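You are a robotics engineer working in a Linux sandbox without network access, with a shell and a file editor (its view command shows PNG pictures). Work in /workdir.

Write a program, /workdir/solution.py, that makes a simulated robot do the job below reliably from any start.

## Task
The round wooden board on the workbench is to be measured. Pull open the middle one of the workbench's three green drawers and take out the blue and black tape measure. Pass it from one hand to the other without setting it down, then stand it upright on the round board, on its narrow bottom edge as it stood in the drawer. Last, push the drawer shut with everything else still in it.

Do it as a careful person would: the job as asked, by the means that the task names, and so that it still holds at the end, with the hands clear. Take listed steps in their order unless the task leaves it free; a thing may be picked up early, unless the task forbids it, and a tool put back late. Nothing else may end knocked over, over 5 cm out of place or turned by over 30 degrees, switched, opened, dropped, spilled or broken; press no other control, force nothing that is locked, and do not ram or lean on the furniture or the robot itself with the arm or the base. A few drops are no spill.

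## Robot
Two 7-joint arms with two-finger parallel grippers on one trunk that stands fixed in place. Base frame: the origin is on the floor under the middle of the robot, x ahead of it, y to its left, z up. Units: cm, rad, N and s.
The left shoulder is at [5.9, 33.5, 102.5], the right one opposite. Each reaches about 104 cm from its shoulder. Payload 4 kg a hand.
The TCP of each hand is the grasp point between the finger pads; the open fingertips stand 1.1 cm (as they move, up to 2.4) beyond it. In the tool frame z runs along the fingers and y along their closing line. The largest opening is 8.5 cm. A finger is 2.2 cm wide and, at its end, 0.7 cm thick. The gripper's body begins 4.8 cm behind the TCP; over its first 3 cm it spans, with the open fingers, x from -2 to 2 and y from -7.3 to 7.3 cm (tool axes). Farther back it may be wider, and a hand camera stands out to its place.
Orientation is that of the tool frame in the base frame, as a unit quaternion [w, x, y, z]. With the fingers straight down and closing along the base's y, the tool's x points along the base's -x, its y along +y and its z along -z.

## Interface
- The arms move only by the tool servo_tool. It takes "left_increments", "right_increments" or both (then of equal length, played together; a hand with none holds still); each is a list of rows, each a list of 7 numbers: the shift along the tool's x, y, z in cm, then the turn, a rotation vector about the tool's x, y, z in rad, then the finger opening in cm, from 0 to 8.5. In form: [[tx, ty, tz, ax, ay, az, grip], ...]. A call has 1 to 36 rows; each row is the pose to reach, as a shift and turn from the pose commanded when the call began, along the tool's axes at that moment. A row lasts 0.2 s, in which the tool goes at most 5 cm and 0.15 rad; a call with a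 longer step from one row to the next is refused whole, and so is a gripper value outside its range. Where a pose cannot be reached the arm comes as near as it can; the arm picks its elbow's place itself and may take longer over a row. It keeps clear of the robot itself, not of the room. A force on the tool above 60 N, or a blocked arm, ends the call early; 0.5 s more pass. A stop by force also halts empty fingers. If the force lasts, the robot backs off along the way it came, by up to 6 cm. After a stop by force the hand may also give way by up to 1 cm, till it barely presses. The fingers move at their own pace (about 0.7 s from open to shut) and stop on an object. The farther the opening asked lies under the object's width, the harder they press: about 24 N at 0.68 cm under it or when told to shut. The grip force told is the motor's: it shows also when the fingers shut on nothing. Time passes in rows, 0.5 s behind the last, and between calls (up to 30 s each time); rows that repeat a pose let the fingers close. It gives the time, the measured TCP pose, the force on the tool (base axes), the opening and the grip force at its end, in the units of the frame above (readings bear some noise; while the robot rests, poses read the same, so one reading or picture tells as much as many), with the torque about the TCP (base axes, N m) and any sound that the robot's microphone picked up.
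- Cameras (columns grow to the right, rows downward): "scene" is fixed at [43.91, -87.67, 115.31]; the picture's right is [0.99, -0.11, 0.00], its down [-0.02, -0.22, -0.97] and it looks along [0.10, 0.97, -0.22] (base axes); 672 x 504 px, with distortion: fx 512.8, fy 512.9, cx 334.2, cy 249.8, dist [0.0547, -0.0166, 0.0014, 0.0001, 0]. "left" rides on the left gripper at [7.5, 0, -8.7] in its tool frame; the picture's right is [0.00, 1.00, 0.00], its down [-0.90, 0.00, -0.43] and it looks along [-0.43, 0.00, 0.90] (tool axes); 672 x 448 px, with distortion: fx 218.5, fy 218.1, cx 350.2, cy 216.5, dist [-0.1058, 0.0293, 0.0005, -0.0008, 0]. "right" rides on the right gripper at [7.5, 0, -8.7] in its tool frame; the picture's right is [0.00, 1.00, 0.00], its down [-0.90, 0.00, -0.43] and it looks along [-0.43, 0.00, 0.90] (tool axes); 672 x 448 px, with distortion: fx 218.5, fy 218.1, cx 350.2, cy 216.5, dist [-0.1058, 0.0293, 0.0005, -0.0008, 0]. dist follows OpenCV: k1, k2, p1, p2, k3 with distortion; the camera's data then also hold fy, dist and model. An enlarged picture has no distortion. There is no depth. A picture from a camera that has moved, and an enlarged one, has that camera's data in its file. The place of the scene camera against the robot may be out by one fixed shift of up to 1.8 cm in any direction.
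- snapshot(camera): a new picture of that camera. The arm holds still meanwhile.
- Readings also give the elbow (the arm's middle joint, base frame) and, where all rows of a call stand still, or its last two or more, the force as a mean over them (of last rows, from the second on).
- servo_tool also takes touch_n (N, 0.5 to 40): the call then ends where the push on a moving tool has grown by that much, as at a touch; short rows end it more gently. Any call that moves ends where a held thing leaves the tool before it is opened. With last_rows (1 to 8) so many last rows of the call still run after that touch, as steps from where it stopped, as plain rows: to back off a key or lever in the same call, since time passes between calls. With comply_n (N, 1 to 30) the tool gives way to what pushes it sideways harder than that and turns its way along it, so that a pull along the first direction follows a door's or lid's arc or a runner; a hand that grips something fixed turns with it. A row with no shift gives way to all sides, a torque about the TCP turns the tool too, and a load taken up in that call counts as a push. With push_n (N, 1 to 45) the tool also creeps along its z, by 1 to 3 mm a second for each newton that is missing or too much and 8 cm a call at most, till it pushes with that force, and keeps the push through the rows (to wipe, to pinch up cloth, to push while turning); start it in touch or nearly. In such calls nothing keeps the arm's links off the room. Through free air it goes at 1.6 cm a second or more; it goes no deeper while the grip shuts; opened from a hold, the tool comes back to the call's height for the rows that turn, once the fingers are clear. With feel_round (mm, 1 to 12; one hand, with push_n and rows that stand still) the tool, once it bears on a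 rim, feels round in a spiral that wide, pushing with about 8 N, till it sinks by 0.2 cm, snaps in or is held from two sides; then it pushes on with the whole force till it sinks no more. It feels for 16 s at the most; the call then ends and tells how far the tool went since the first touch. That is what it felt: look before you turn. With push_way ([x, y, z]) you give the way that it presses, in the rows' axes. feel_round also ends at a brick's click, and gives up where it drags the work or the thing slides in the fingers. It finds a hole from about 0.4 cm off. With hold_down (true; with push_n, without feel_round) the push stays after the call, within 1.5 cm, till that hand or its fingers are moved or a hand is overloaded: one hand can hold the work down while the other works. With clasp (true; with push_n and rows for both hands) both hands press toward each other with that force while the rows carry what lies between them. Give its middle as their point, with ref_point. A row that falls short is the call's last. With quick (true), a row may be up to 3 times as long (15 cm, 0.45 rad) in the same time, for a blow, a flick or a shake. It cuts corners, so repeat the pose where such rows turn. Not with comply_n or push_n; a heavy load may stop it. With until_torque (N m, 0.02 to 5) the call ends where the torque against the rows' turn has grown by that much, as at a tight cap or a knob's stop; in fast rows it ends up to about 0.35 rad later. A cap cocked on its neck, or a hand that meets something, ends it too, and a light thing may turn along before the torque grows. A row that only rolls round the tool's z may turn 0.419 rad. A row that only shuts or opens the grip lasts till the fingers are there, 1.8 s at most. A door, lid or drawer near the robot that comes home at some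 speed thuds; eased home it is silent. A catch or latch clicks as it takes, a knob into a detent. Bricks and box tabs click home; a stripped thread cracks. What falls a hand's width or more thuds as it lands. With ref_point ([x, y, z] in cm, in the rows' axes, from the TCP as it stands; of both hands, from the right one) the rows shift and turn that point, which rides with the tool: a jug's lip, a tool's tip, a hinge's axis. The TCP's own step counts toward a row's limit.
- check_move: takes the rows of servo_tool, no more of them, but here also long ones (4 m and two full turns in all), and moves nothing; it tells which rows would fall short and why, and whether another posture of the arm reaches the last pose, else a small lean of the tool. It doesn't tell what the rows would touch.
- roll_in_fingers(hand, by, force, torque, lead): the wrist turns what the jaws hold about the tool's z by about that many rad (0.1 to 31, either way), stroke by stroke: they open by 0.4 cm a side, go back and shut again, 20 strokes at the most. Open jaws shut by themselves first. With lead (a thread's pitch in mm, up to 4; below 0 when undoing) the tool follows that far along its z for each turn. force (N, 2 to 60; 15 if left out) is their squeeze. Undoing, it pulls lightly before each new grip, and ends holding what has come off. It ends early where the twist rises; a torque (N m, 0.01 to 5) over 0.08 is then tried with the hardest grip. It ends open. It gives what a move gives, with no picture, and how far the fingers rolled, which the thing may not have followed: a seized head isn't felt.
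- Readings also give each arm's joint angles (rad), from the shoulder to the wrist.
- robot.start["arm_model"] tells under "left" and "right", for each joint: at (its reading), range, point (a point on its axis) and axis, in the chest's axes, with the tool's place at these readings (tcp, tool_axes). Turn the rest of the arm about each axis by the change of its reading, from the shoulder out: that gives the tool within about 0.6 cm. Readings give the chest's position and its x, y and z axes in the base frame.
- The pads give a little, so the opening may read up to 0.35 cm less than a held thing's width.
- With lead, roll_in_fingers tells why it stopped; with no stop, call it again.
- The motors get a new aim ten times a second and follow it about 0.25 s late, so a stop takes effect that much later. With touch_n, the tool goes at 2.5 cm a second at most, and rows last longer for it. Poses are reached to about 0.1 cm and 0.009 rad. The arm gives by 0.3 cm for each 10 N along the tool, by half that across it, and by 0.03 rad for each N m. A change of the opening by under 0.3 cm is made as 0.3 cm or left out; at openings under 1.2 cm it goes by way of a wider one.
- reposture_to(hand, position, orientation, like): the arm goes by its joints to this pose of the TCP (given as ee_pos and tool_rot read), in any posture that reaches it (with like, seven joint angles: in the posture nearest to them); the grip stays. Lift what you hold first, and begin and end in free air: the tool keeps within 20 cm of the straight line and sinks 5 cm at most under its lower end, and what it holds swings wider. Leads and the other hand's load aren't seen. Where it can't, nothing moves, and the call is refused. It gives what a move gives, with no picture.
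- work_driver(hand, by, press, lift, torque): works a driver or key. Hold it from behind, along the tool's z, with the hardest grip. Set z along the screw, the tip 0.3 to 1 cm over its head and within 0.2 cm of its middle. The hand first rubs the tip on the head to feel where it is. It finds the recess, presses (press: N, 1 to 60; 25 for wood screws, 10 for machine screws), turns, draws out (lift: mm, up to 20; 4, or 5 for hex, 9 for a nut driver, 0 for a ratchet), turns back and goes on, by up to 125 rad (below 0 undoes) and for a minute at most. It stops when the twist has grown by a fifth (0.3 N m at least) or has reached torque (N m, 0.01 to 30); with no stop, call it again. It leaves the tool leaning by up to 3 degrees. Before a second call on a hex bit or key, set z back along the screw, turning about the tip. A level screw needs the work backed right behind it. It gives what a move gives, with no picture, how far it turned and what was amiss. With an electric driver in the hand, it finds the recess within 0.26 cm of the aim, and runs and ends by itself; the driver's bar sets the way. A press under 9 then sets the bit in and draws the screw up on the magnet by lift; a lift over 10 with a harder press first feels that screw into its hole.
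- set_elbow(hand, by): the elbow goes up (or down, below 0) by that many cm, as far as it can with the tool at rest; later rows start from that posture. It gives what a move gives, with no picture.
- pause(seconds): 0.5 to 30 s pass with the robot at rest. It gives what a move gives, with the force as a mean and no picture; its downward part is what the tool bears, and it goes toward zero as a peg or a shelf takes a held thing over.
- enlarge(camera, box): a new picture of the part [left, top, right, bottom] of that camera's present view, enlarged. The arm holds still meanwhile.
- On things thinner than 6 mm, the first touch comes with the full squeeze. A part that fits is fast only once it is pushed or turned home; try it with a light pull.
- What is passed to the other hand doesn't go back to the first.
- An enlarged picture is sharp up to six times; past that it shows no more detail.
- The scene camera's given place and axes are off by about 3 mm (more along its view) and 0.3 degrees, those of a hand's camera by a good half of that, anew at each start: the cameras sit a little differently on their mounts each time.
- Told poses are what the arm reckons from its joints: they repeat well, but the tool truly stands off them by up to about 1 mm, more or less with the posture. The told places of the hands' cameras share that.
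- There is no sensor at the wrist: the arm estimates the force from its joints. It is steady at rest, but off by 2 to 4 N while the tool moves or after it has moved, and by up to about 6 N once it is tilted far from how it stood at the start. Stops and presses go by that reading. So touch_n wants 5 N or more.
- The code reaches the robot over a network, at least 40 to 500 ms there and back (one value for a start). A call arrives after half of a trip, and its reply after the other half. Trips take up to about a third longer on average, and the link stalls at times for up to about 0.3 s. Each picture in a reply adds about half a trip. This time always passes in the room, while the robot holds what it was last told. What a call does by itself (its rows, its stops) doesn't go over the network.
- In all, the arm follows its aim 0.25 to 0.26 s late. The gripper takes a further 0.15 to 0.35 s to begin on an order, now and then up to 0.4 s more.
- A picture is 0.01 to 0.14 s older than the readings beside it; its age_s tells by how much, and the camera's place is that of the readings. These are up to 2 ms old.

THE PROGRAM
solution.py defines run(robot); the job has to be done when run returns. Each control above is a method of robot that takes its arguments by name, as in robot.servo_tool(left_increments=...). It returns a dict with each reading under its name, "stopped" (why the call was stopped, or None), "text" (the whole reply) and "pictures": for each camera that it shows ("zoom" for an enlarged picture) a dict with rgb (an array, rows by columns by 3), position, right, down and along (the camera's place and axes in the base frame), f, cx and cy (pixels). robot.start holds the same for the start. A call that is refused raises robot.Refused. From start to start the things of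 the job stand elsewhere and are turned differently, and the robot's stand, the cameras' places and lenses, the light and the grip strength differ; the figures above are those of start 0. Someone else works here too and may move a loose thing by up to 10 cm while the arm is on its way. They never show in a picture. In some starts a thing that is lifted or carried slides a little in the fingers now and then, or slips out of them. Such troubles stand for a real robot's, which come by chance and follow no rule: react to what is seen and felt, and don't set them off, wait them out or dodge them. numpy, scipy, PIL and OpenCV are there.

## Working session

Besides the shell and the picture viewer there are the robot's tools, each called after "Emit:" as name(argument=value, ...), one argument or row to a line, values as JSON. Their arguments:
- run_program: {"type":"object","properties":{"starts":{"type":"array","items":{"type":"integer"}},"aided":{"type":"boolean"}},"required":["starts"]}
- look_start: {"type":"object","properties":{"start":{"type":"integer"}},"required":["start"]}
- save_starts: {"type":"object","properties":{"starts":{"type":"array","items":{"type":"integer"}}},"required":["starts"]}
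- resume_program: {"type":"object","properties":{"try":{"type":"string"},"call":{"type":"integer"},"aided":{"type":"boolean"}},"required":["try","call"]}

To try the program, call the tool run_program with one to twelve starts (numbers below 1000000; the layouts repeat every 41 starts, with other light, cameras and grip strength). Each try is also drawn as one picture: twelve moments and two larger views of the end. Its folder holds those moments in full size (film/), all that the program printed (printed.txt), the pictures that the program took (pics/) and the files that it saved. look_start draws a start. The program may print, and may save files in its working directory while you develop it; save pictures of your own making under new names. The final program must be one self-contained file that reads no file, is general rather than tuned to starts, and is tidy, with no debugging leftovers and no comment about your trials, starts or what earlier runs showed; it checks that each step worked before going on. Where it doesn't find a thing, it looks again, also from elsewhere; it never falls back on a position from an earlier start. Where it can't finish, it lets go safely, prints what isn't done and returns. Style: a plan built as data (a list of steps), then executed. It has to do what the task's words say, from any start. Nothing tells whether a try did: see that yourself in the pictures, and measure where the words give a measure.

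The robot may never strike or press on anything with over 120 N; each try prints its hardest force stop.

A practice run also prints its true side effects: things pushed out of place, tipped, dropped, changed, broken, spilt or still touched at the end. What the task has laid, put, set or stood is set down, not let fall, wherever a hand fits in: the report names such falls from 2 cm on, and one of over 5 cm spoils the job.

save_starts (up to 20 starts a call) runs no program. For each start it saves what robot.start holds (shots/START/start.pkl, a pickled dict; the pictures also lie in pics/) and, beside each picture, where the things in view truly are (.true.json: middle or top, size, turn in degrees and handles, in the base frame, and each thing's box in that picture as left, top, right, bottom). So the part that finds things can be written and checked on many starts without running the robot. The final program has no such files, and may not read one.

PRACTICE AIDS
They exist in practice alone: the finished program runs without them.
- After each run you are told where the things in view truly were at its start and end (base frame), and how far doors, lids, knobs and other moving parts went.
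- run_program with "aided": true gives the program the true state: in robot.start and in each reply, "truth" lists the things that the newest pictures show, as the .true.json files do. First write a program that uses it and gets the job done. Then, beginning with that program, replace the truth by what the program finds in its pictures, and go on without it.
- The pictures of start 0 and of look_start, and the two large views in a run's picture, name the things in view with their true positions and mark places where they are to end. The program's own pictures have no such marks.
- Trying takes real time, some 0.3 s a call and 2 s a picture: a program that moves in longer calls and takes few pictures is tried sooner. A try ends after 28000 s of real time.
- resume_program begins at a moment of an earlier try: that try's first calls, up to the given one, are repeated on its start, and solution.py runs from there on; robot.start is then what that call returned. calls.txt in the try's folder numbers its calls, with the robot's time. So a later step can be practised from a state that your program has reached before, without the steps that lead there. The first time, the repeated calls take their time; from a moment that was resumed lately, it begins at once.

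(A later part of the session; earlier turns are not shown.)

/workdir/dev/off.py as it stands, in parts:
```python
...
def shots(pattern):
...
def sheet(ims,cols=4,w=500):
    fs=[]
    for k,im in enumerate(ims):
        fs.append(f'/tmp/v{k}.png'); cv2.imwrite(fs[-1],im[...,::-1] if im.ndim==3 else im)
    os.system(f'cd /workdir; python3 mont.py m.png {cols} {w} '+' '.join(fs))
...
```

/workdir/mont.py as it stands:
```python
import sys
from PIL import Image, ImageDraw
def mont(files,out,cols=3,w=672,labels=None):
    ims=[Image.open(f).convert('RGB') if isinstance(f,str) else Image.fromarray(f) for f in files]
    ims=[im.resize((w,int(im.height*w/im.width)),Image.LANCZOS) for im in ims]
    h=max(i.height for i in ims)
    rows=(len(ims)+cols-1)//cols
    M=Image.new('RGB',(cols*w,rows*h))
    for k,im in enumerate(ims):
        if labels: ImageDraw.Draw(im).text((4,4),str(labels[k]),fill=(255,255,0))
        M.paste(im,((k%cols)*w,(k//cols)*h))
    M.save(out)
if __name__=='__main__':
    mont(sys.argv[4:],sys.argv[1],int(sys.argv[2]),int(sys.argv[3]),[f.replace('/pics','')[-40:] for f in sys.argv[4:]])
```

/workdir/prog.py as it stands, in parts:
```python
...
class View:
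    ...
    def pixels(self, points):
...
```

```bash
cd /workdir && grep -l "thud" runs/02[3-9]*/log.txt | while read f; do echo $f $(grep thud $f | cut -c1-60 | tr '\n' ' '); done; for s in 2072 2076 2088; do echo "--- $s"; sed -n '/== push the drawer/,$p' runs/029_start$s/log.txt | cut -c1-170; done
```

```text
runs/023_start1230/log.txt [59 148s] serv left heard: thud
runs/023_start1243/log.txt [62 184s] serv left heard: thud | stopped in row 34 (left ha
runs/023_start1264/log.txt [92 227s] serv right heard: thud
runs/024_start38/log.txt [81 187s] serv right heard: thud
runs/026_start20/log.txt [156 385s] serv right heard: thud
runs/026_start3/log.txt [29 84s] serv left heard: thud
runs/026_start33/log.txt [63 166s] serv right heard: thud
runs/027_start12/log.txt [27 79s] serv left heard: thud
runs/027_start15/log.txt [26 69s] serv left heard: thud
runs/027_start3/log.txt [29 84s] serv left heard: thud
runs/027_start37/log.txt [26 69s] serv left heard: thud
runs/028_start15/log.txt [26 68s] serv left heard: thud
runs/028_start6/log.txt [27 72s] serv left heard: thud
runs/028_start9/log.txt [91 235s] serv left heard: thud | stopped in row 35 (left ha
runs/029_start2072/log.txt [85 234s] serv right heard: thud
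runs/029_start2076/log.txt [65 160s] serv right heard: thud
runs/029_start2079/log.txt [79 201s] serv right heard: thud
--- 2072
[77 205s] == push the drawer shut
    78 repo r p=[ 45.14 -25.25  97.45] w=8.5,8.5 G=0.0 F=[ 1.6  0.4 -1.7] q=[0.81 0.45 0.31 1.72 0.44 1.25 2.1 ]
    79 repo r p=[25.98  8.32 85.72] w=8.5,8.5 G=0.0 F=[0.2 0.5 1.5] q=[ 1.18  0.64 -0.44  1.92  1.08  0.97  2.37]
    80 serv r p=[26.01  8.25 76.72] w=8.5,3.43 G=0.1 F=[-0.8  1.4  0.5] q=[ 1.24  0.83 -0.35  1.96  1.28  0.85  2.11]
    81 serv r p=[28.5   8.35 72.98] w=8.5,3.43 G=0.1 F=[-1.   0.7  0.6] q=[ 1.22  0.91 -0.29  1.95  1.4   0.79  2.04]
    82 serv r p=[28.62  8.32 73.05] w=8.5,0.94 G=42.0 F=[1.7 0.  1.4] q=[ 1.22  0.91 -0.29  1.95  1.4   0.79  2.04]
    83 serv r p=[47.13  8.32 72.8 ] w=8.5,0.94 G=41.6 F=[-8.   0.6  3.3] q=[ 1.19  1.1  -0.03  1.82  1.79  0.91  1.83]
    84 serv r p=[53.98  8.33 72.79] w=8.5,0.94 G=41.9 F=[-8.1 -0.9  3.8] q=[1.08 1.12 0.02 1.72 1.85 0.83 1.91]
    85 serv r p=[56.09  8.34 72.75] w=8.5,0.94 G=41.5 F=[-9.6 -1.2  4.8] q=[1.05 1.13 0.03 1.68 1.86 0.8  1.94]
[85 234s] serv right heard: thud
    86 serv r p=[56.11  8.35 72.74] w=8.5,0.94 G=42.0 F=[-0.8  1.1  3. ] q=[1.05 1.13 0.03 1.68 1.86 0.79 1.94]
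[86 237s] serv right stopped in row 14 (right hand): the force on the tool changed by as much as was asked; the commanded pose now lies on the row's line, as far along as
    87 serv r p=[56.11  8.34 72.74] w=8.5,3.18 G=0.0 F=[-1.3  1.2  2.4] q=[1.05 1.13 0.03 1.68 1.86 0.79 1.94]
    88 serv r p=[52.43  8.37 75.38] w=8.5,3.18 G=0.1 F=[0.2 1.4 1.3] q=[1.1  1.05 0.01 1.77 1.81 0.83 1.94]
    89 serv r p=[45.47  8.33 84.35] w=8.5,3.18 G=0.0 F=[0.5 0.7 1.7] q=[ 1.2   0.83 -0.05  1.9   1.6   0.91  2.1 ]
[89 242s] == clear the hands
    90 repo r p=[ 52.28 -34.59 101.34] w=8.5,3.18 G=0.1 F=[0.5 0.8 0.9] q=[0.74 0.51 0.37 1.71 0.75 1.22 1.91]
    91 repo r p=[ 41.73 -46.6  110.04] w=8.5,3.18 G=0.1 F=[-0.3 -0.9  1.2] q=[ 0.31  0.2   0.85  1.52 -0.15  1.49  1.77]
--- 2076
[58 135s] == push the drawer shut
    59 serv r p=[27.18 17.19 85.78] w=8.51,8.51 G=0.1 F=[-1.1  0.1  2.6] q=[ 1.39  0.56  0.08  2.   -1.98 -0.26 -0.07]
    60 serv r p=[27.   17.2  76.69] w=8.51,3.4 G=0.1 F=[-1.2 -1.1  2.9] q=[ 1.25  0.78 -0.12  2.03 -1.17 -0.39 -0.88]
    61 serv r p=[28.8  18.95 72.96] w=8.51,3.4 G=0.0 F=[-0.7 -0.1  2.1] q=[ 1.2   0.89 -0.15  1.95 -1.05 -0.42 -0.93]
    62 serv r p=[28.87 18.88 72.9 ] w=8.51,0.95 G=41.9 F=[ 1.7 -0.9  1.1] q=[ 1.18  0.9  -0.16  1.96 -1.03 -0.42 -0.95]
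    63 serv r p=[38.46 28.53 72.69] w=8.51,0.95 G=41.3 F=[-5.7 -7.   2. ] q=[ 1.1   1.14 -0.21  1.75 -0.63 -0.82 -1.19]
    64 serv r p=[43.34 33.36 72.72] w=8.51,0.95 G=41.7 F=[-4.2 -5.2  1.2] q=[ 1.09  1.18 -0.17  1.52 -0.69 -0.64 -1.08]
    65 serv r p=[44.75 34.81 72.69] w=8.51,0.95 G=41.6 F=[-10.  -11.    5.3] q=[ 1.09  1.2  -0.15  1.45 -0.71 -0.59 -1.04]
[65 160s] serv right heard: thud
    66 serv r p=[44.75 34.82 72.69] w=8.51,0.95 G=42.0 F=[-4.3 -1.7  2.8] q=[ 1.08  1.2  -0.15  1.45 -0.71 -0.59 -1.04]
[66 163s] serv right stopped in row 13 (right hand): the force on the tool changed by as much as was asked; the commanded pose now lies on the row's line, as far along as
    67 serv r p=[44.99 34.7  72.64] w=8.51,3.2 G=0.1 F=[ 0.  -0.1  2.2] q=[ 1.08  1.2  -0.15  1.45 -0.7  -0.6  -1.05]
    68 serv r p=[42.55 31.96 75.15] w=8.51,3.2 G=0.1 F=[0.6 2.5 1.8] q=[ 1.09  1.12 -0.18  1.61 -0.68 -0.69 -1.09]
    69 serv r p=[37.38 27.13 84.15] w=8.51,3.2 G=0.1 F=[ 0.1  0.3 -0.4] q=[ 1.12  0.86 -0.21  1.87 -0.78 -0.71 -1.07]
[69 168s] == clear the hands
    70 serv l p=[ 12.7   70.98 110.04] w=8.51,3.2 G=0.1 F=[-0.8  0.9  1.3] q=[-1.77  0.2  -0.46  1.48  0.09  1.48 -0.09]
    71 repo r p=[57.49  0.04 95.92] w=8.51,3.2 G=0.0 F=[-0.9  1.6  2.5] q=[ 0.3   0.75 -0.92  1.68 -1.64 -1.19 -0.9 ]
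    72 repo r p=[ 41.77 -20.53 110.02] w=8.51,3.2 G=0.0 F=[0.6 0.3 0.9] q=[-0.57  0.66 -1.7   1.49 -2.48 -1.71 -0.7 ]
--- 2088
[50 138s] == push the drawer shut
    51 repo r p=[ 44.84 -45.02  97.35] w=8.53,8.53 G=0.0 F=[-1.3 -0.5  1.7] q=[0.23 0.44 0.21 1.71 0.45 1.24 2.07]
    52 repo r p=[26.05  8.29 85.73] w=8.53,8.53 G=0.0 F=[ 1.8 -0.8  0.9] q=[ 1.17  0.64 -0.45  1.93  1.09  0.97  2.37]
    53 serv r p=[26.03  8.23 76.74] w=8.53,3.44 G=0.0 F=[ 0.9 -1.   1.4] q=[ 1.25  0.83 -0.34  1.97  1.28  0.85  2.12]
    54 serv r p=[28.45  8.28 72.88] w=8.53,3.44 G=0.0 F=[-0.4 -0.8  1.1] q=[ 1.23  0.91 -0.28  1.95  1.4   0.79  2.05]
    55 serv r p=[28.71  8.28 73.06] w=8.53,0.96 G=35.1 F=[ 2.9 -1.2  2.9] q=[ 1.23  0.91 -0.28  1.95  1.39  0.79  2.05]
    56 serv r p=[42.12  8.28 72.8 ] w=8.53,0.96 G=35.1 F=[-7.3 -1.5  3. ] q=[ 1.28  1.1  -0.05  1.88  1.72  0.96  1.77]
    57 serv r p=[49.01  8.28 72.81] w=8.53,0.96 G=35.0 F=[-7.3 -1.8  2.5] q=[1.17 1.11 0.01 1.8  1.81 0.87 1.84]
    58 serv r p=[51.1   8.28 72.78] w=8.53,0.96 G=34.4 F=[-11.6  -3.3   3. ] q=[1.13 1.11 0.02 1.77 1.83 0.85 1.86]
    59 serv r p=[51.13  8.28 72.76] w=8.53,0.96 G=35.2 F=[-3.4  0.2 -0.3] q=[1.14 1.11 0.02 1.76 1.81 0.85 1.88]
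[59 172s] serv right stopped in row 14 (right hand): the force on the tool changed by as much as was asked; the commanded pose now lies on the row's line, as far along as
    60 serv r p=[51.13  8.15 72.84] w=8.53,3.19 G=0.0 F=[-0.8  0.6 -0.7] q=[1.14 1.12 0.02 1.77 1.81 0.86 1.87]
    61 serv r p=[47.46  8.05 75.53] w=8.53,3.19 G=0.0 F=[ 2.2  0.1 -1.6] q=[1.2  1.05 0.   1.84 1.75 0.9  1.88]
    62 serv r p=[40.38  8.16 84.35] w=8.53,3.19 G=0.0 F=[ 1.2 -0.6  0.2] q=[ 1.3   0.82 -0.08  1.95  1.54  0.99  2.03]
[62 178s] == clear the hands
    63 serv r p=[ 24.81 -66.39 110.19] w=8.53,8.53 G=0.1 F=[-1.1  1.1 -0.1] q=[ 1.07 -0.45  1.65  1.52  0.45  1.58  2.69]
```

Emit:
run_program(
  starts=[2050,2051,2052,2053,2054,2055,2056,2057,2059,2061,2062,2065],
)

```text
start 2050: the program ran to its end; ended at 182 s after 63 calls; force stops 0; side effects: none; picture: runs/030_start2050/film.png
truly, at the start (base frame, cm): measuring drawer middle [76.9, -2.0, 71.5], slid to 0.0 (shut 0.0, open 32.0); cherry cheese board middle [78.2, -9.4, 86.0], turned 77.0 degrees
truly, at the end (base frame, cm): measuring drawer middle [76.9, -2.0, 71.5], slid to -0.0 (shut 0.0, open 32.0); tape measure middle [77.6, -7.9, 90.3], turned -115.0 degrees; cherry cheese board middle [78.2, -9.4, 86.0], turned 77.0 degrees; rest clamp lever middle [63.3, 72.2, 95.0], turned to 0.0 degrees (shut 0.0, open 70.0); tool rest middle [60.4, 78.3, 103.6], turned to -0.0 degrees (shut -30.0, open 10.0); base clamp lever middle [62.8, 70.3, 80.6], turned to 0.0 degrees (shut 0.0, open 60.0)
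truly, parts that move: measuring drawer slides from 0 (shut) to 320 (open) mm: 0 at the start, 0 to 275.2 on the way, -0 at the end; calliper leg turns from 0 (shut) to 70 (open) degrees: 0 at the start, 0 to 0 on the way, 0 at the end; lathe parts drawer slides from 0 (shut) to 320 (open) mm: 0 at the start, 0 to 0 on the way, 0 at the end; rest clamp lever turns from 0 (shut) to 70 (open) degrees: 0 at the start, 0 to 0 on the way, 0 at the end; tool rest turns from -30 (shut) to 10 (open) degrees: -0 at the start, -0 to -0 on the way, -0 at the end; speed dial turns from 0 (shut) to 270 (open) degrees: 54 at the start, 54 to 54 on the way, 54 at the end; base clamp lever turns from 0 (shut) to 60 (open) degrees: 0 at the start, 0 to 0 on the way, 0 at the end; belt door turns from 0 (shut) to 85 (open) degrees: 0 at the start, 0 to 0 on the way, 0 at the end
Done.

start 2051: the program ran to its end; ended at 181 s after 65 calls; force stops 0; side effects: none; picture: runs/030_start2051/film.png
truly, at the start (base frame, cm): measuring drawer middle [76.9, 3.0, 71.5], slid to -0.0 (shut 0.0, open 32.0); cherry cheese board middle [73.7, -9.1, 86.0], turned 137.0 degrees; hand brush middle [86.5, -43.9, 88.9], turned 92.0 degrees
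truly, at the end (base frame, cm): measuring drawer middle [76.9, 3.0, 71.5], slid to 0.0 (shut 0.0, open 32.0); tape measure middle [73.7, -8.9, 90.3], turned 20.0 degrees; cherry cheese board middle [73.7, -9.1, 86.0], turned 137.0 degrees
truly, parts that move: measuring drawer slides from 0 (shut) to 320 (open) mm: -0 at the start, -0 to 274.2 on the way, 0 at the end; abrasives drawer slides from 0 (shut) to 320 (open) mm: 0 at the start, 0 to 0 on the way, 0 at the end; rest clamp lever turns from 0 (shut) to 70 (open) degrees: 0 at the start, 0 to 0 on the way, 0 at the end; base clamp lever turns from 0 (shut) to 60 (open) degrees: 0 at the start, 0 to 0 on the way, 0 at the end; calliper leg turns from 0 (shut) to 70 (open) degrees: 0 at the start, 0 to 0 on the way, 0 at the end; finishes cupboard door turns from 0 (shut) to 105 (open) degrees: 0 at the start, 0 to 0 on the way, 0 at the end; lathe parts drawer slides from 0 (shut) to 320 (open) mm: 0 at the start, 0 to 0 on the way, 0 at the end
Done.

start 2052: the program ran to its end; ended at 170 s after 64 calls; force stops 0; side effects: none; picture: runs/030_start2052/film.png
truly, at the start (base frame, cm): measuring drawer middle [71.9, 3.0, 71.5], slid to 0.0 (shut 0.0, open 32.0); cherry cheese board middle [93.5, -12.5, 86.0], turned 90.0 degrees
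truly, at the end (base frame, cm): measuring drawer middle [71.9, 3.0, 71.5], slid to -0.0 (shut 0.0, open 32.0); tape measure middle [93.2, -12.0, 90.3], turned -17.0 degrees; cherry cheese board middle [93.5, -12.5, 86.0], turned 90.0 degrees; hand brush middle [81.5, -44.0, 88.9], turned 92.0 degrees
truly, parts that move: measuring drawer slides from 0 (shut) to 320 (open) mm: 0 at the start, 0 to 225.4 on the way, -0 at the end; lathe parts drawer slides from 0 (shut) to 320 (open) mm: 0 at the start, 0 to 0 on the way, 0 at the end; abrasives drawer slides from 0 (shut) to 320 (open) mm: 0 at the start, 0 to 0 on the way, 0 at the end; finishes cupboard door turns from 0 (shut) to 105 (open) degrees: 0 at the start, 0 to 0 on the way, 0 at the end
Done.

start 2053: the program ran to its end; ended at 189 s after 67 calls; force stops 0; side effects: none; picture: runs/030_start2053/film.png
truly, at the start (base frame, cm): measuring drawer middle [71.9, -2.0, 71.5], slid to 0.0 (shut 0.0, open 32.0); cherry cheese board middle [90.4, -17.9, 86.0], turned 5.0 degrees; hand brush middle [81.5, -48.9, 88.9], turned 92.0 degrees; lathe parts drawer middle [71.9, -39.2, 71.5], slid to 0.0 (shut 0.0, open 32.0); sanding disc middle [83.5, 7.8, 85.6], turned -82.0 degrees; sanding disc middle [83.5, 15.0, 85.6], turned -91.0 degrees; disc tray middle [83.5, 15.0, 85.9], turned 90.0 degrees
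truly, at the end (base frame, cm): measuring drawer middle [71.9, -2.0, 71.5], slid to 0.0 (shut 0.0, open 32.0); tape measure middle [90.5, -17.9, 90.3], turned 26.0 degrees; cherry cheese board middle [90.4, -17.9, 86.0], turned 5.0 degrees; tool rest middle [55.4, 78.4, 103.6], turned to -0.0 degrees (shut -30.0, open 10.0); hook magnet middle [29.0, 81.6, 107.7], turned 0.0 degrees; red-capped centre marker middle [25.5, 80.2, 107.2], turned 0.0 degrees; hex key middle [28.5, 80.6, 97.4], turned 0.0 degrees; steel drift pin middle [24.2, 78.4, 93.2], turned 0.0 degrees; round magnet middle [30.0, 81.8, 88.4], turned 0.0 degrees
truly, parts that move: measuring drawer slides from 0 (shut) to 320 (open) mm: 0 at the start, 0 to 224.4 on the way, 0 at the end; lathe parts drawer slides from 0 (shut) to 320 (open) mm: 0 at the start, 0 to 0 on the way, 0 at the end; abrasives drawer slides from 0 (shut) to 320 (open) mm: 0 at the start, 0 to 0 on the way, 0 at the end; calliper leg turns from 0 (shut) to 70 (open) degrees: 0 at the start, 0 to 0 on the way, 0 at the end; finishes cupboard door turns from 0 (shut) to 105 (open) degrees: 0 at the start, 0 to 0 on the way, 0 at the end; tool rest turns from -30 (shut) to 10 (open) degrees: -0 at the start, -0 to -0 on the way, -0 at the end; speed dial turns from 0 (shut) to 270 (open) degrees: 54 at the start, 54 to 54 on the way, 54 at the end
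Done.

start 2054: the program ran to its end; ended at 187 s after 65 calls; force stops 0; side effects: none; picture: runs/030_start2054/film.png
truly, at the start (base frame, cm): measuring drawer middle [76.9, 8.0, 71.5], slid to 0.01 (shut 0.0, open 32.0); cherry cheese board middle [85.3, -4.9, 86.0], turned 104.0 degrees
truly, at the end (base frame, cm): measuring drawer middle [76.9, 8.0, 71.5], slid to 0.0 (shut 0.0, open 32.0); tape measure middle [85.8, -4.8, 90.3], turned 35.0 degrees; cherry cheese board middle [85.3, -4.9, 86.0], turned 104.0 degrees; belt tension lever middle [1.5, 84.1, 96.8], turned to -0.0 degrees (shut 0.0, open 22.0)
truly, parts that move: measuring drawer slides from 0 (shut) to 320 (open) mm: 0.1 at the start, 0 to 274.4 on the way, 0 at the end; lathe parts drawer slides from 0 (shut) to 320 (open) mm: 0 at the start, 0 to 0 on the way, 0 at the end; rest clamp lever turns from 0 (shut) to 70 (open) degrees: 0 at the start, 0 to 0 on the way, 0 at the end; calliper leg turns from 0 (shut) to 70 (open) degrees: 0 at the start, 0 to 0 on the way, 0 at the end; sanding pad turns from 0 (shut) to 360 (open) degrees: -0 at the start, -0 to -0 on the way, -0 at the end; abrasives drawer slides from 0 (shut) to 320 (open) mm: 0 at the start, 0 to 0 on the way, 0 at the end; belt tension lever turns from 0 (shut) to 22 (open) degrees: -0 at the start, -0 to -0 on the way, -0 at the end
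Done.

start 2055: the program ran to its end; ended at 179 s after 64 calls; force stops 0; side effects: none; picture: runs/030_start2055/film.png
truly, at the start (base frame, cm): measuring drawer middle [81.9, 3.0, 71.5], slid to 0.0 (shut 0.0, open 32.0); cherry cheese board middle [90.2, -11.1, 86.0], turned 68.0 degrees
truly, at the end (base frame, cm): measuring drawer middle [81.9, 3.0, 71.5], slid to -0.0 (shut 0.0, open 32.0); tape measure middle [90.6, -10.6, 90.3], turned -150.0 degrees; cherry cheese board middle [90.2, -11.1, 86.0], turned 68.0 degrees; belt tension lever middle [6.5, 79.1, 96.8], turned to -0.0 degrees (shut 0.0, open 22.0)
truly, parts that move: measuring drawer slides from 0 (shut) to 320 (open) mm: 0 at the start, 0 to 295.6 on the way, -0 at the end; lathe parts drawer slides from 0 (shut) to 320 (open) mm: 0 at the start, 0 to 0 on the way, 0 at the end; rest clamp lever turns from 0 (shut) to 70 (open) degrees: 0 at the start, 0 to 0 on the way, 0 at the end; calliper leg turns from 0 (shut) to 70 (open) degrees: 0 at the start, 0 to 0 on the way, 0 at the end; belt tension lever turns from 0 (shut) to 22 (open) degrees: -0 at the start, -0 to -0 on the way, -0 at the end
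Done.

start 2056: the program ran to its end; ended at 184 s after 65 calls; force stops 0; side effects: none; picture: runs/030_start2056/film.png
truly, at the start (base frame, cm): measuring drawer middle [81.9, 3.0, 71.5], slid to 0.0 (shut 0.0, open 32.0); cherry cheese board middle [89.1, -3.8, 86.0], turned 98.0 degrees
truly, at the end (base frame, cm): measuring drawer middle [81.9, 3.0, 71.5], slid to 0.0 (shut 0.0, open 32.0); tape measure middle [89.5, -3.8, 90.3], turned -145.0 degrees; cherry cheese board middle [89.1, -3.8, 86.0], turned 98.0 degrees; red-capped centre marker middle [35.5, 85.2, 107.2], turned 0.0 degrees; hex key middle [38.5, 85.6, 97.4], turned 0.0 degrees; steel drift pin middle [34.2, 83.4, 93.2], turned 0.0 degrees; belt door middle [21.8, 87.4, 103.0], turned to 0.0 degrees (shut 0.0, open 85.0); belt tension lever middle [6.5, 79.1, 96.8], turned to -0.0 degrees (shut 0.0, open 22.0); tool rest middle [65.4, 83.3, 103.6], turned to -0.0 degrees (shut -30.0, open 10.0); rest clamp lever middle [68.3, 77.2, 95.0], turned to 0.0 degrees (shut 0.0, open 70.0); lathe spindle middle [20.1, 100.0, 108.0], turned to -0.0 degrees (shut 0.0, open 360.0)
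truly, parts that move: measuring drawer slides from 0 (shut) to 320 (open) mm: 0 at the start, 0 to 295.4 on the way, 0 at the end; lathe parts drawer slides from 0 (shut) to 320 (open) mm: 0 at the start, 0 to 0 on the way, 0 at the end; belt door turns from 0 (shut) to 85 (open) degrees: 0 at the start, 0 to 0 on the way, 0 at the end; stop button slides from 0 (shut) to 4 (open) mm: -0 at the start, -0 to -0 on the way, -0 at the end; belt tension lever turns from 0 (shut) to 22 (open) degrees: -0 at the start, -0 to -0 on the way, -0 at the end; tool rest turns from -30 (shut) to 10 (open) degrees: -0 at the start, -0 to -0 on the way, -0 at the end; rest clamp lever turns from 0 (shut) to 70 (open) degrees: 0 at the start, 0 to 0 on the way, 0 at the end; direction switch turns from 0 (shut) to 90 (open) degrees: 0 at the start, 0 to 0 on the way, 0 at the end
Done.

start 2057: the program ran to its end; ended at 179 s after 64 calls; force stops 0; side effects: none; picture: runs/030_start2057/film.png
truly, at the start (base frame, cm): measuring drawer middle [71.9, 3.0, 71.5], slid to 0.0 (shut 0.0, open 32.0); cherry cheese board middle [93.5, -12.5, 86.0], turned 90.0 degrees; sanding disc middle [83.5, 12.8, 85.6], turned -82.0 degrees; sanding disc middle [83.5, 20.0, 85.6], turned -91.0 degrees
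truly, at the end (base frame, cm): measuring drawer middle [71.9, 3.0, 71.5], slid to -0.0 (shut 0.0, open 32.0); tape measure middle [93.4, -12.5, 90.3], turned -17.0 degrees; cherry cheese board middle [93.5, -12.5, 86.0], turned 90.0 degrees; tool rest middle [55.4, 83.4, 103.6], turned to -0.0 degrees (shut -30.0, open 10.0); rest clamp lever middle [58.3, 77.2, 95.0], turned to 0.0 degrees (shut 0.0, open 70.0); base clamp lever middle [57.8, 75.3, 80.6], turned to 0.0 degrees (shut 0.0, open 60.0); hand brush middle [81.5, -43.9, 88.9], turned 92.0 degrees
truly, parts that move: measuring drawer slides from 0 (shut) to 320 (open) mm: 0 at the start, 0 to 226.5 on the way, -0 at the end; lathe parts drawer slides from 0 (shut) to 320 (open) mm: 0 at the start, 0 to 0 on the way, 0 at the end; abrasives drawer slides from 0 (shut) to 320 (open) mm: 0 at the start, 0 to 0 on the way, 0 at the end; finishes cupboard door turns from 0 (shut) to 105 (open) degrees: 0 at the start, 0 to 0 on the way, 0 at the end; tool rest turns from -30 (shut) to 10 (open) degrees: -0 at the start, -0 to -0 on the way, -0 at the end; rest clamp lever turns from 0 (shut) to 70 (open) degrees: 0 at the start, 0 to 0 on the way, 0 at the end; base clamp lever turns from 0 (shut) to 60 (open) degrees: 0 at the start, 0 to 0 on the way, 0 at the end
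Done.

start 2059: the program ran to its end; ended at 167 s after 64 calls; force stops 0; side effects: none; picture: runs/030_start2059/film.png
truly, at the start (base frame, cm): measuring drawer middle [81.9, -2.0, 71.5], slid to 0.0 (shut 0.0, open 32.0); cherry cheese board middle [93.6, -16.6, 86.0], turned 151.0 degrees
truly, at the end (base frame, cm): measuring drawer middle [81.9, -2.0, 71.5], slid to -0.0 (shut 0.0, open 32.0); tape measure middle [93.8, -16.8, 90.3], turned -154.0 degrees; cherry cheese board middle [93.6, -16.6, 86.0], turned 151.0 degrees
truly, parts that move: measuring drawer slides from 0 (shut) to 320 (open) mm: 0 at the start, 0 to 295.7 on the way, -0 at the end; calliper leg turns from 0 (shut) to 70 (open) degrees: 0 at the start, 0 to 0 on the way, 0 at the end; lathe parts drawer slides from 0 (shut) to 320 (open) mm: 0 at the start, 0 to 0 on the way, 0 at the end; rest clamp lever turns from 0 (shut) to 70 (open) degrees: 0 at the start, 0 to 0 on the way, 0 at the end; tool rest turns from -30 (shut) to 10 (open) degrees: -0 at the start, -0 to -0 on the way, -0 at the end
Done.

start 2061: the program ran to its end; ended at 175 s after 63 calls; force stops 0; side effects: none; picture: runs/030_start2061/film.png
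truly, at the start (base frame, cm): measuring drawer middle [71.9, 13.0, 71.5], slid to 0.0 (shut 0.0, open 32.0); cherry cheese board middle [87.6, 0.2, 86.0], turned -9.0 degrees
truly, at the end (base frame, cm): measuring drawer middle [71.9, 13.0, 71.5], slid to -0.0 (shut 0.0, open 32.0); tape measure middle [88.2, 0.7, 90.3], turned -142.0 degrees; cherry cheese board middle [87.6, 0.2, 86.0], turned -9.0 degrees; red-capped centre marker middle [25.5, 95.2, 107.2], turned 0.0 degrees; hex key middle [28.5, 95.6, 97.4], turned 0.0 degrees; steel drift pin middle [24.2, 93.4, 93.2], turned 0.0 degrees; belt door middle [11.8, 97.4, 103.0], turned to 0.0 degrees (shut 0.0, open 85.0); start button middle [13.0, 100.1, 118.8], slid to -0.0 (shut 0.0, open 0.4); stop button middle [8.0, 100.1, 118.8], slid to -0.0 (shut 0.0, open 0.4); tool rest middle [55.4, 93.3, 103.6], turned to -0.0 degrees (shut -30.0, open 10.0); rest clamp lever middle [58.3, 87.2, 95.0], turned to 0.0 degrees (shut 0.0, open 70.0); hand brush middle [81.5, -34.0, 88.9], turned 92.0 degrees
truly, parts that move: measuring drawer slides from 0 (shut) to 320 (open) mm: 0 at the start, 0 to 224.1 on the way, -0 at the end; lathe parts drawer slides from 0 (shut) to 320 (open) mm: 0 at the start, 0 to 0 on the way, 0 at the end; speed dial turns from 0 (shut) to 270 (open) degrees: 54 at the start, 54 to 54 on the way, 54 at the end; belt door turns from 0 (shut) to 85 (open) degrees: 0 at the start, 0 to 0 on the way, 0 at the end; start button slides from 0 (shut) to 4 (open) mm: -0 at the start, -0 to -0 on the way, -0 at the end; stop button slides from 0 (shut) to 4 (open) mm: -0 at the start, -0 to -0 on the way, -0 at the end; tool rest turns from -30 (shut) to 10 (open) degrees: -0 at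 the start, -0 to -0 on the way, -0 at the end; rest clamp lever turns from 0 (shut) to 70 (open) degrees: 0 at the start, 0 to 0 on the way, 0 at the end
Done.

start 2062: the program ran to its end; ended at 184 s after 64 calls; force stops 0; side effects: none; picture: runs/030_start2062/film.png
truly, at the start (base frame, cm): measuring drawer middle [81.9, 3.0, 71.5], slid to 0.0 (shut 0.0, open 32.0); cherry cheese board middle [83.2, -5.6, 86.0], turned -23.0 degrees
truly, at the end (base frame, cm): measuring drawer middle [81.9, 3.0, 71.5], slid to -0.0 (shut 0.0, open 32.0); tape measure middle [83.6, -6.1, 90.3], turned 170.0 degrees; cherry cheese board middle [83.2, -5.6, 86.0], turned -23.0 degrees; red-capped centre marker middle [35.5, 85.2, 107.2], turned 0.0 degrees; hook magnet middle [39.0, 86.6, 107.7], turned 0.0 degrees; hex key middle [38.5, 85.6, 97.4], turned 0.0 degrees; steel drift pin middle [34.2, 83.5, 93.2], turned 0.0 degrees; speed dial middle [30.9, 88.6, 117.5], turned to 54.0 degrees (shut 0.0, open 270.0); belt door middle [21.8, 87.4, 103.0], turned to 0.0 degrees (shut 0.0, open 85.0); start button middle [23.0, 90.1, 118.8], slid to -0.0 (shut 0.0, open 0.4); stop button middle [18.0, 90.1, 118.8], slid to -0.0 (shut 0.0, open 0.4); belt tension lever middle [6.5, 79.1, 96.8], turned to -0.0 degrees (shut 0.0, open 22.0); tool rest middle [65.4, 83.4, 103.6], turned to -0.0 degrees (shut -30.0, open 10.0); rest clamp lever middle [68.3, 77.2, 95.0], turned to 0.0 degrees (shut 0.0, open 70.0); direction switch middle [10.0, 90.3, 118.8], turned to 0.0 degrees (shut 0.0, open 90.0); lathe spindle middle [20.1, 100.0, 108.0], turned to -0.0 degrees (shut 0.0, open 360.0)
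truly, parts that move: measuring drawer slides from 0 (shut) to 320 (open) mm: 0 at the start, 0 to 294.2 on the way, -0 at the end; lathe parts drawer slides from 0 (shut) to 320 (open) mm: 0 at the start, 0 to 0 on the way, 0 at the end; speed dial turns from 0 (shut) to 270 (open) degrees: 54 at the start, 54 to 54 on the way, 54 at the end; belt door turns from 0 (shut) to 85 (open) degrees: 0 at the start, 0 to 0 on the way, 0 at the end; start button slides from 0 (shut) to 4 (open) mm: -0 at the start, -0 to -0 on the way, -0 at the end; belt tension lever turns from 0 (shut) to 22 (open) degrees: -0 at the start, -0 to -0 on the way, -0 at the end; tool rest turns from -30 (shut) to 10 (open) degrees: -0 at the start, -0 to -0 on the way, -0 at the end; rest clamp lever turns from 0 (shut) to 70 (open) degrees: 0 at the start, 0 to 0 on the way, 0 at the end
Done.

start 2065: the program ran to its end; ended at 180 s after 66 calls; force stops 0; side effects: none; picture: runs/030_start2065/film.png
truly, at the start (base frame, cm): measuring drawer middle [71.9, -7.0, 71.5], slid to 0.0 (shut 0.0, open 32.0); cherry cheese board middle [71.1, -19.3, 86.0], turned 89.0 degrees; hand brush middle [81.5, -53.9, 88.9], turned 92.0 degrees
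truly, at the end (base frame, cm): measuring drawer middle [71.9, -7.0, 71.5], slid to 0.03 (shut 0.0, open 32.0); tape measure middle [71.4, -19.2, 90.3], turned -168.0 degrees; cherry cheese board middle [71.1, -19.3, 86.0], turned 89.0 degrees; rest clamp lever middle [58.3, 67.2, 95.0], turned to 0.0 degrees (shut 0.0, open 70.0); tool rest middle [55.4, 73.4, 103.6], turned to -0.0 degrees (shut -30.0, open 10.0); hook magnet middle [29.0, 76.6, 107.7], turned 0.0 degrees; red-capped centre marker middle [25.5, 75.2, 107.2], turned 0.0 degrees; hex key middle [28.5, 75.6, 97.4], turned 0.0 degrees; steel drift pin middle [24.2, 73.4, 93.2], turned 0.0 degrees; base clamp lever middle [57.8, 65.3, 80.6], turned to 0.0 degrees (shut 0.0, open 60.0); belt door middle [11.8, 77.4, 103.0], turned to 0.0 degrees (shut 0.0, open 85.0)
truly, parts that move: measuring drawer slides from 0 (shut) to 320 (open) mm: 0 at the start, 0 to 224.7 on the way, 0.3 at the end; abrasives drawer slides from 0 (shut) to 320 (open) mm: 0 at the start, 0 to 0 on the way, 0 at the end; finishes cupboard door turns from 0 (shut) to 105 (open) degrees: 0 at the start, 0 to 0 on the way, 0 at the end; rest clamp lever turns from 0 (shut) to 70 (open) degrees: 0 at the start, 0 to 0 on the way, 0 at the end; tool rest turns from -30 (shut) to 10 (open) degrees: -0 at the start, -0 to -0 on the way, -0 at the end; lathe parts drawer slides from 0 (shut) to 320 (open) mm: 0 at the start, 0 to 0 on the way, 0 at the end; base clamp lever turns from 0 (shut) to 60 (open) degrees: 0 at the start, 0 to 0 on the way, 0 at the end; belt door turns from 0 (shut) to 85 (open) degrees: 0 at the start, 0 to 0 on the way, 0 at the end
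Done.
```

```bash
cd /workdir; cat dev/off.py; cat dev/drop.py; cat dev/mock.py; ls runs/028_start15/pics | head -20; ls t*.py | xargs head -c 0; head -30 t16.py
```

```text
import sys,pickle,glob,os,time,json
sys.path[:0]=['/workdir','/workdir/dev']
from prog import *
import viz
from PIL import Image
np.set_printoptions(precision=2,suppress=True,linewidth=200)
_W={}
def wood(d,bench):
    if bench is None: return {}
    if d not in _W:
        _W[d]={}
        for h in HANDS:
            pic=json.load(open(f'{d}/pics/000_{h}.json')); pic['rgb']=np.array(Image.open(f'{d}/pics/000_{h}.png').convert('RGB'))
            v=View(pic,h,None); T=pose(v.place,v.axes.T)@inv(CAMERA); v.hide(carry(T,p) for p in fingers(8.5).parts+PALM.parts[:1]); _W[d][h]=bench_warmth(v,bench)
    return _W[d]
def shots(pattern):
    for d in sorted(glob.glob('/workdir/runs/'+pattern)):
        if not os.path.exists(d+'/shots.pkl'): continue
        S=pickle.load(open(d+'/shots.pkl','rb')); F=[f for f in sorted(glob.glob(d+'/pics/*.png')) if '/000_' not in f]
        for s,f in zip(S,F):
            s['file']=f; s['name']=f.split('runs/')[1].replace('/pics','')[:-4]; s['pic']['rgb']=np.array(Image.open(f).convert('RGB'))
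            b=Body.__new__(Body); b.readings=s['readings']; s['body']=b; b.wood=wood(d,s['known'].get('bench')); s['view']=b.view(s['pic'],s['cam'])
            j=Job.__new__(Job); j.body=b; j.hold=j.tape=None; vars(j).update(s['known']); s['job']=j
            s['true']=lambda n,s=s: next((t for k,t in s['truth'].items() if n in k),None)
            yield s
def sheet(ims,cols=4,w=500):
    fs=[]
    for k,im in enumerate(ims):
        fs.append(f'/tmp/v{k}.png'); cv2.imwrite(fs[-1],im[...,::-1] if im.ndim==3 else im)
    os.system(f'cd /workdir; python3 mont.py m.png {cols} {w} '+' '.join(fs))
def outline(s,T,im=None,col=(0,255,0),sc=2):
    P=carry(T,CASE); n=len(P)//2; B=carry(T,BUTTON); m=len(B)//2
    return viz.draw(s['pic'],[(P[k+o],P[(k+1)%n+o]) for o in (0,n) for k in range(n)]+[(B[k+o],B[(k+1)%m+o]) for o in (0,m) for k in range(m)],col=col,im=im,s=sc)
# mock with a tracked tape measure and random drops: how often is the re-pick blocked?
import sys,time,traceback
sys.path[:0]=['/workdir','/workdir/dev']
from mock import *
import prog
class World(Mock): 
    def __init__(s,i):
        super().__init__(i); s.tape=None; s.held={}; s.drop=None; s.dropped=None; s.order=[]
    def tool(s,h): return s.arm[h].forward(s.q[h])[0][0]
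    def now(s):
        for h,(H,w) in s.held.items(): return s.tool(h)@H
        return s.tape
    def rest(s,T,att=None,spin=0,shift=(0,0)):
        p=T[:3,3]+(*shift,0); P=s.job.supports(p)
        if not P: raise RuntimeError('lost')
        level=P[0][2,3]
        if att is None: att=0 if T[2,2]>.7 else 1 if T[2,1]>0 else 2
        A,h=RESTING[att]; v=T[:3,0] if abs(T[2,0])<.9 else T[:3,1]
        return flat(p[0],p[1],heading_of(v)+spin,level+h)@A
    def servo_tool(s,left_increments=None,right_increments=None,touch_n=None,**more):
        h='left' if left_increments else 'right'; g=(left_increments or right_increments)[-1][6]; w0=s.w[h]
        if g>0 and h in s.held:
            T=s.now(); del s.held[h]
            if not s.held: s.tape=s.rest(T)
        before=s.tool(h)
        r=super().servo_tool(left_increments,right_increments,touch_n)
        if more:
            new=s.rest(s.tool(h)@inv(before)@s.tape); sp=(heading_of(new[:3,0])-heading_of(s.tape[:3,0])+180)%360-180
            s.tape=pose(new[:3,3],(turn(Z,.3*sp)@s.tape)[:3,:3])
            if s.order[-1]!='N'+h[0]: s.order.append('N'+h[0])
        if g==0 and s.now() is not None:
            H=inv(s.tool(h))@s.now()
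            if h in s.held: s.w[h]=s.held[h][1]
            elif w0>1 and np.linalg.norm(H[:3,3])<6:
                w=3.2 if abs(H[1,1])>.8 else 7.1 if abs(H[1,0])>.8 else 6.7; s.held[h]=(centred(H),w); s.w[h]=w; s.order.append(h[0]+('' if w<4 else 'e' if w>7 else 'z'))
            elif s.w[h]!=1.0: s.w[h]=0.
            if s.drop and len(s.held)==1 and h in s.held and s.drop(s,h):
                s.drop=None; s.w[h]=0.; s.held={}
        r[h+'_gripper_width']=s.w[h]; return r
def case(i,phase,seed,verbose=False):
    rng=np.random.default_rng([i,seed]); m=World(i); job=Job(m); m.job=job; t0=time.time()
    def see_tape(view,e=None):
        if m.tape is None and not m.held: m.tape=job.drawer@flat(*TAPES[i],DRAWER_FLOOR+TAPE_FOOT)
        if not m.order: m.tape=job.drawer@flat(*TAPES[i],DRAWER_FLOOR+TAPE_FOOT)
        job.tape=m.tape.copy(); return True
    def see_board(*a): job.board=BOARDS[i]; return True
    put=job.put_drawer
    def put_drawer(F):
        if m.tape is not None and not m.held and m.tape[2,3]<80: m.tape=F@inv(job.drawer)@m.tape
        put(F)
    job.put_drawer=put_drawer
    job.see_tape=see_tape; job.see_board=see_board; job.see_drawer=lambda *a:True; job.see_hold=lambda *a:np.zeros(2)
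    plain=job.carry; state={}
    def carrying(hand,goal,*a):
        key=state['step'][:4]; state[key]=state.get(key,0)+1
        if (key,state[key])==phase and m.dropped is None:
            A=m.now(); B=goal@inv(m.tool(hand))@A
            for _ in range(50):
                share=rng.uniform(0,1); T=(A@from_rows(share*as_row(inv(A)@B)[None]))[0]; att=rng.choice([0,1,2],p=[.2,.4,.4])
                try: R=m.rest(T,att,rng.normal(0,25 if seed==0 else 60),rng.normal(0,2.5 if seed==0 else 4.5,2))
                except RuntimeError: continue
                x,y,z=carry(inv(job.bench),R[:3,3])
                if phase[0]=='take':
                    x0,y0,_=carry(inv(job.drawer),R[:3,3]); e=np.abs(carry(inv(job.drawer)@R,CASE)-(x0,y0,0)).max(0)
                    if z<80 and 6.2+e[0]<x0<(19.3 if y0-e[1]<8.5 else 26)-e[0] and abs(y0)<15.9-e[1]: break
                elif z>85 and x>3.5 and abs(level_distance(R[:3,3],job.board)-BOARD_RADIUS)>3.5: break
            else: return plain(hand,goal,*a)
            m.dropped=f'({x:.0f},{y:.0f},{z:.0f}) h{heading_of((inv(job.bench)@R)[:3,0]):.0f} att{att}'
            job.body.probe(hand,T@inv(A)@m.tool(hand),2); m.held={}; m.tape=R; m.w[hand]=0.; job.body.readings=m.reply(); m.order.append('X')
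        return plain(hand,goal,*a)
    job.carry=carrying; fails=[]; ok=True
    for name,step in PLAN[:7]:
        job.body.least_margin=MARGIN; state['step']=name
        for _ in range(ATTEMPTS):
            try: step(job); break
            except Failed as e:
                fails.append(name[:4]+':'+type(e).__name__[0])
                if verbose: traceback.print_exc()
                if isinstance(e,Blocked): job.body.least_margin/=3
            except RuntimeError as e: fails.append(str(e)); ok=False; break
        else: ok=False
        if not ok: break
    print(i,phase,seed,'ok' if ok else 'FAIL',m.dropped,' '.join(m.order),' '.join(fails),*m.log[:2],f'n={m.n} cpu={time.time()-t0:.0f}',flush=True)
    return m
PHASES={'k':('take',2),'p':('pass',1),'s':('stan',1),'t':('stan',2)}
if __name__=='__main__':
    for a in sys.argv[1:]:
        i,p,seed=a.split(','); case(int(i),PHASES[p],int(seed),len(sys.argv)==2)
# kinematic stand-in for the robot: checks the planning over layouts without the simulator
import sys,pickle,json,os,time,traceback
sys.path.insert(0,'/workdir')
import prog; prog._say=lambda *a:0; prog.fit_held=lambda v,t,h:h
from prog import *
np.set_printoptions(precision=2,suppress=True,linewidth=200)
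TAPES={0:(9.9,12.8,178),2:(12.7,9.1,-2),4:(10.4,12.5,-155),5:(11.6,12.2,160),6:(10.4,11.5,-176),8:(16.5,4.9,91),9:(13,8.8,-177),10:(15.2,8.3,-89),12:(16.1,-7.3,93),17:(13.5,11.9,138),18:(11.2,12.2,-100)}
if os.path.exists('/workdir/dev/tapes.json'): TAPES.update({int(k):v for k,v in json.load(open('/workdir/dev/tapes.json')).items()})
BOARDS={1:(73.5,-9.5),7:(93.5,-12.5),11:(87.6,.2),16:(93.5,-2.5),22:(86.5,-7.5),26:(71.3,48.3),35:(88,.5),39:(81,3.5)}
for i in range(41):
    f=f'/workdir/shots/{i}/pics/000_scene.true.json'
    if os.path.exists(f): BOARDS[i]=[t for t in json.load(open(f))['things'] if 'board' in t['name']][0]['centre'][:2]
    BOARDS[i]=np.array([*BOARDS[i],87.])
class Mock:
    class Refused(Exception): pass
    def __init__(s,i):
        s.start=pickle.load(open(f'/workdir/shots/{i}/start.pkl','rb')); s.arm={h:Arm(s.start,h) for h in HANDS}
        s.q={h:np.array([s.start[h+'_joint angles']]) for h in HANDS}; s.w={h:8.5 for h in HANDS}; s.t=0; s.n=0; s.job=None; s.log=[]; s.hist=[]
    def reply(s,stopped=None):
        s.n+=1
        if s.n>300: raise RuntimeError('budget')
        r={'stopped':stopped,'t':s.t}
        for h in HANDS:
            T=s.arm[h].forward(s.q[h])[0][0]; r[h+'_ee_pos']=T[:3,3]; r[h+'_tool_rot']=np.roll(Rotation.from_matrix(T[:3,:3]).as_quat(),1)
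            r[h+'_joint angles']=s.q[h][0]; r[h+'_gripper_width']=s.w[h]; r[h+'_force']=[0,0,0]
        s.hist.append({h:s.q[h].copy() for h in HANDS})
        return r
    def servo_tool(s,left_increments=None,right_increments=None,touch_n=None,**more):
        h='left' if left_increments else 'right'; rows=np.array(left_increments or right_increments); assert len(rows)<=36
        T0=s.arm[h].forward(s.q[h])[0][0]; s.t+=.5; st=None
        if touch_n in (6,14): rows=rows[:int(len(rows)*.6)]; st='force'
        for row in rows:
            q,miss=s.arm[h].approach(s.q[h],T0@from_rows(row[None,:6]),3); s.t+=.2
            if miss[0]>5e-3 or s.arm[h].slack(q)[0]<0: s.log.append(f'short {h} {q[0]}'); break
            s.q[h]=q
        g=rows[-1,6]; s.w[h]=g if g else (1.0 if (T0[2,3]<73.5 or 80<T0[2,3]<81) and s.w[h]<3.5 else 7.0 if s.w[h]==8.5 else 3.2 if s.w[h]>3 else s.w[h])
        return s.reply(st)
    def reposture_to(s,hand,position,orientation,like):
        s.t+=3.3*np.abs(s.q[hand]-like).max(); s.q[hand]=np.array([like]); return s.reply()
    def snapshot(s,camera):
        s.t+=.4; return {'pictures':{camera:s.start['pictures'][camera]}}
def one(i,tape,verbose=False):
    m=Mock(i); job=Job(m); m.job=job; t0=time.time(); notes=[]
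    def see_tape(view,e=None):
        if job.hold is None: job.tape=job.drawer@flat(*tape,DRAWER_FLOOR+TAPE_FOOT)
        elif job.meeting is None: job.tape=job.tape if job.tape is not None else job.last_seen
        else: job.tape=flat(*job.board[:2],0,BOARD_TOP+TAPE_FOOT)
        job.last_seen=job.tape; return True
    job.see_tape=see_tape; job.see_drawer=lambda *a:True; job.see_hold=lambda *a:np.zeros(2)
    def see_board(*a):
        job.board=BOARDS[i]; return True
    job.see_board=see_board
    routes=job.body.routes; best=[]
    def logged(hand,options,*a,**k):
        r=routes(hand,options,*a,**k)
        if options: best.append(f"{hand[0]}{r[0].cost:.1f}{'s' if r[0].posture is not None else ''}" if r else hand[0]+'-')
        return r
    job.body.routes=logged
    for name,step in PLAN:
        try:
            step(job); notes.append(step.__name__[:4]+':'+','.join(best)); best.clear()
            if step is Job.open_drawer: notes.append(f's={job.pulled():.0f}')
        except Failed as e:
            notes.append(f'FAILED {name}: {e} {best}')
            if verbose: traceback.print_exc()
            break
    print(i,tape,' '.join(notes[1:]),*m.log,f't={m.t:.0f} n={m.n} cpu={time.time()-t0:.0f}',flush=True)
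    return m
if __name__=='__main__':
    keys=sorted(TAPES)
    for i in map(int,sys.argv[1:]): one(i,TAPES.get(i) or TAPES[keys[i%len(keys)]],len(sys.argv)==2)
000_left.json
000_left.png
000_right.json
000_right.png
000_scene.json
000_scene.png
002_right.json
002_right.png
021_left.json
021_left.png
025_left.json
025_left.png
048_left.json
048_left.png
049_zoom.json
049_zoom.png
065_left.json
065_left.png
072_left.json
072_left.png
==> t.py <==

==> t10.py <==

==> t11.py <==

==> t12.py <==

==> t13.py <==

==> t14.py <==

==> t15.py <==

==> t16.py <==

==> t17.py <==

==> t18.py <==

==> t2.py <==

==> t3.py <==

==> t4.py <==

==> t5.py <==

==> t6.py <==

==> t7.py <==

==> t8.py <==

==> t9.py <==
import sys
sys.path[:0]=['/workdir','/workdir/dev']
import drop, prog
from prog import *
plain=Job.meetings
n=[0]
def meetings(job):
    self=job; n[0]+=1
    body, side = self.body, 1 if self.giver == "left" else -1
    give, take = face_grip(1, 2.6, 10), face_grip(-2.1, -0.6, -66)
    print('giver',job.giver,'taker q',body.joints(job.taker),body.pose(job.taker)[:3,3], 'board dist',level_distance(job.board,body.arms[job.taker].shoulder))
    st=self.standing_poses(self.taker, self.board)
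    print('stand comfort',[round(float(body.comfort(job.taker,aloft(s)@take)),1) for s in st])
    for y, heading, lean in product(range(-48, 49, 12), (15, 40, 65, 90), (0, 22, 44)):
        point = carry(self.bench, (10, y, CARRY_HEIGHT))
        place = pose(point) @ turn(Z, side * heading) @ turn(X, -side * lean)
        a=body.comfort(self.giver, place @ give)
        if np.isfinite(a):
            b=body.comfort(self.taker, place @ take)
            if np.isfinite(b):
                r0=body.routes(job.taker,[Option(job.taker,0,[backed(place@take,13),place@take])],shared=0)
                r=[body.routes(job.taker,[Option(job.taker,0,[backed(place@take,13),place@take,aloft(s)@take])],shared=0) for s in st]
                print(y,heading,lean,point.round(),round(level_distance(point,job.board)),round(a,1),round(b,1),round(r0[0].cost,1) if r0 else None,[round(float(x[0].cost),1) if x else None for x in r])
    if n[0]>1: raise SystemExit
    return plain(job)
Job.meetings=meetings
i,p,s=sys.argv[1].split(',')
m=drop.case(int(i),drop.PHASES[p],int(s))
```

```bash
cd /workdir && cat > t19.py <<'EOF'
import sys; sys.path[:0]=['/workdir','/workdir/dev']
from off import *
ims=[]
for k,s in enumerate(shots('028_start15')):
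    if s['n'] in (36,48,53,57): 
        t=s['true']('tape'); print(s['n'],t)
        c=s['view'].pixels(np.array(t['centre'] if t else [40.9,5.2,71.9])).astype(int); r=110
        im=s['pic']['rgb'][max(c[1]-r,0):c[1]+r,max(c[0]-r,0):c[0]+r]; ims.append(cv2.resize(im,(500,500),interpolation=cv2.INTER_CUBIC))
sheet(ims,2,500)
EOF
python3 t19.py
```

```text
36 {'name': 'tape measure', 'centre': [48.0, 5.2, 71.9], 'size': [7.2, 3.2, 6.7], 'yaw': -159.0, 'tilt': 155, 'foot_top_z': [67.3, 76.5]}
48 {'name': 'tape measure', 'centre': [40.9, 5.2, 71.9], 'size': [7.2, 3.2, 6.7], 'yaw': -159.0, 'tilt': 155, 'foot_top_z': [67.3, 76.5]}
53 None
57 {'name': 'tape measure', 'centre': [40.9, 5.2, 71.9], 'size': [7.2, 3.2, 6.7], 'yaw': -159.0, 'tilt': 155, 'foot_top_z': [67.3, 76.5]}
```

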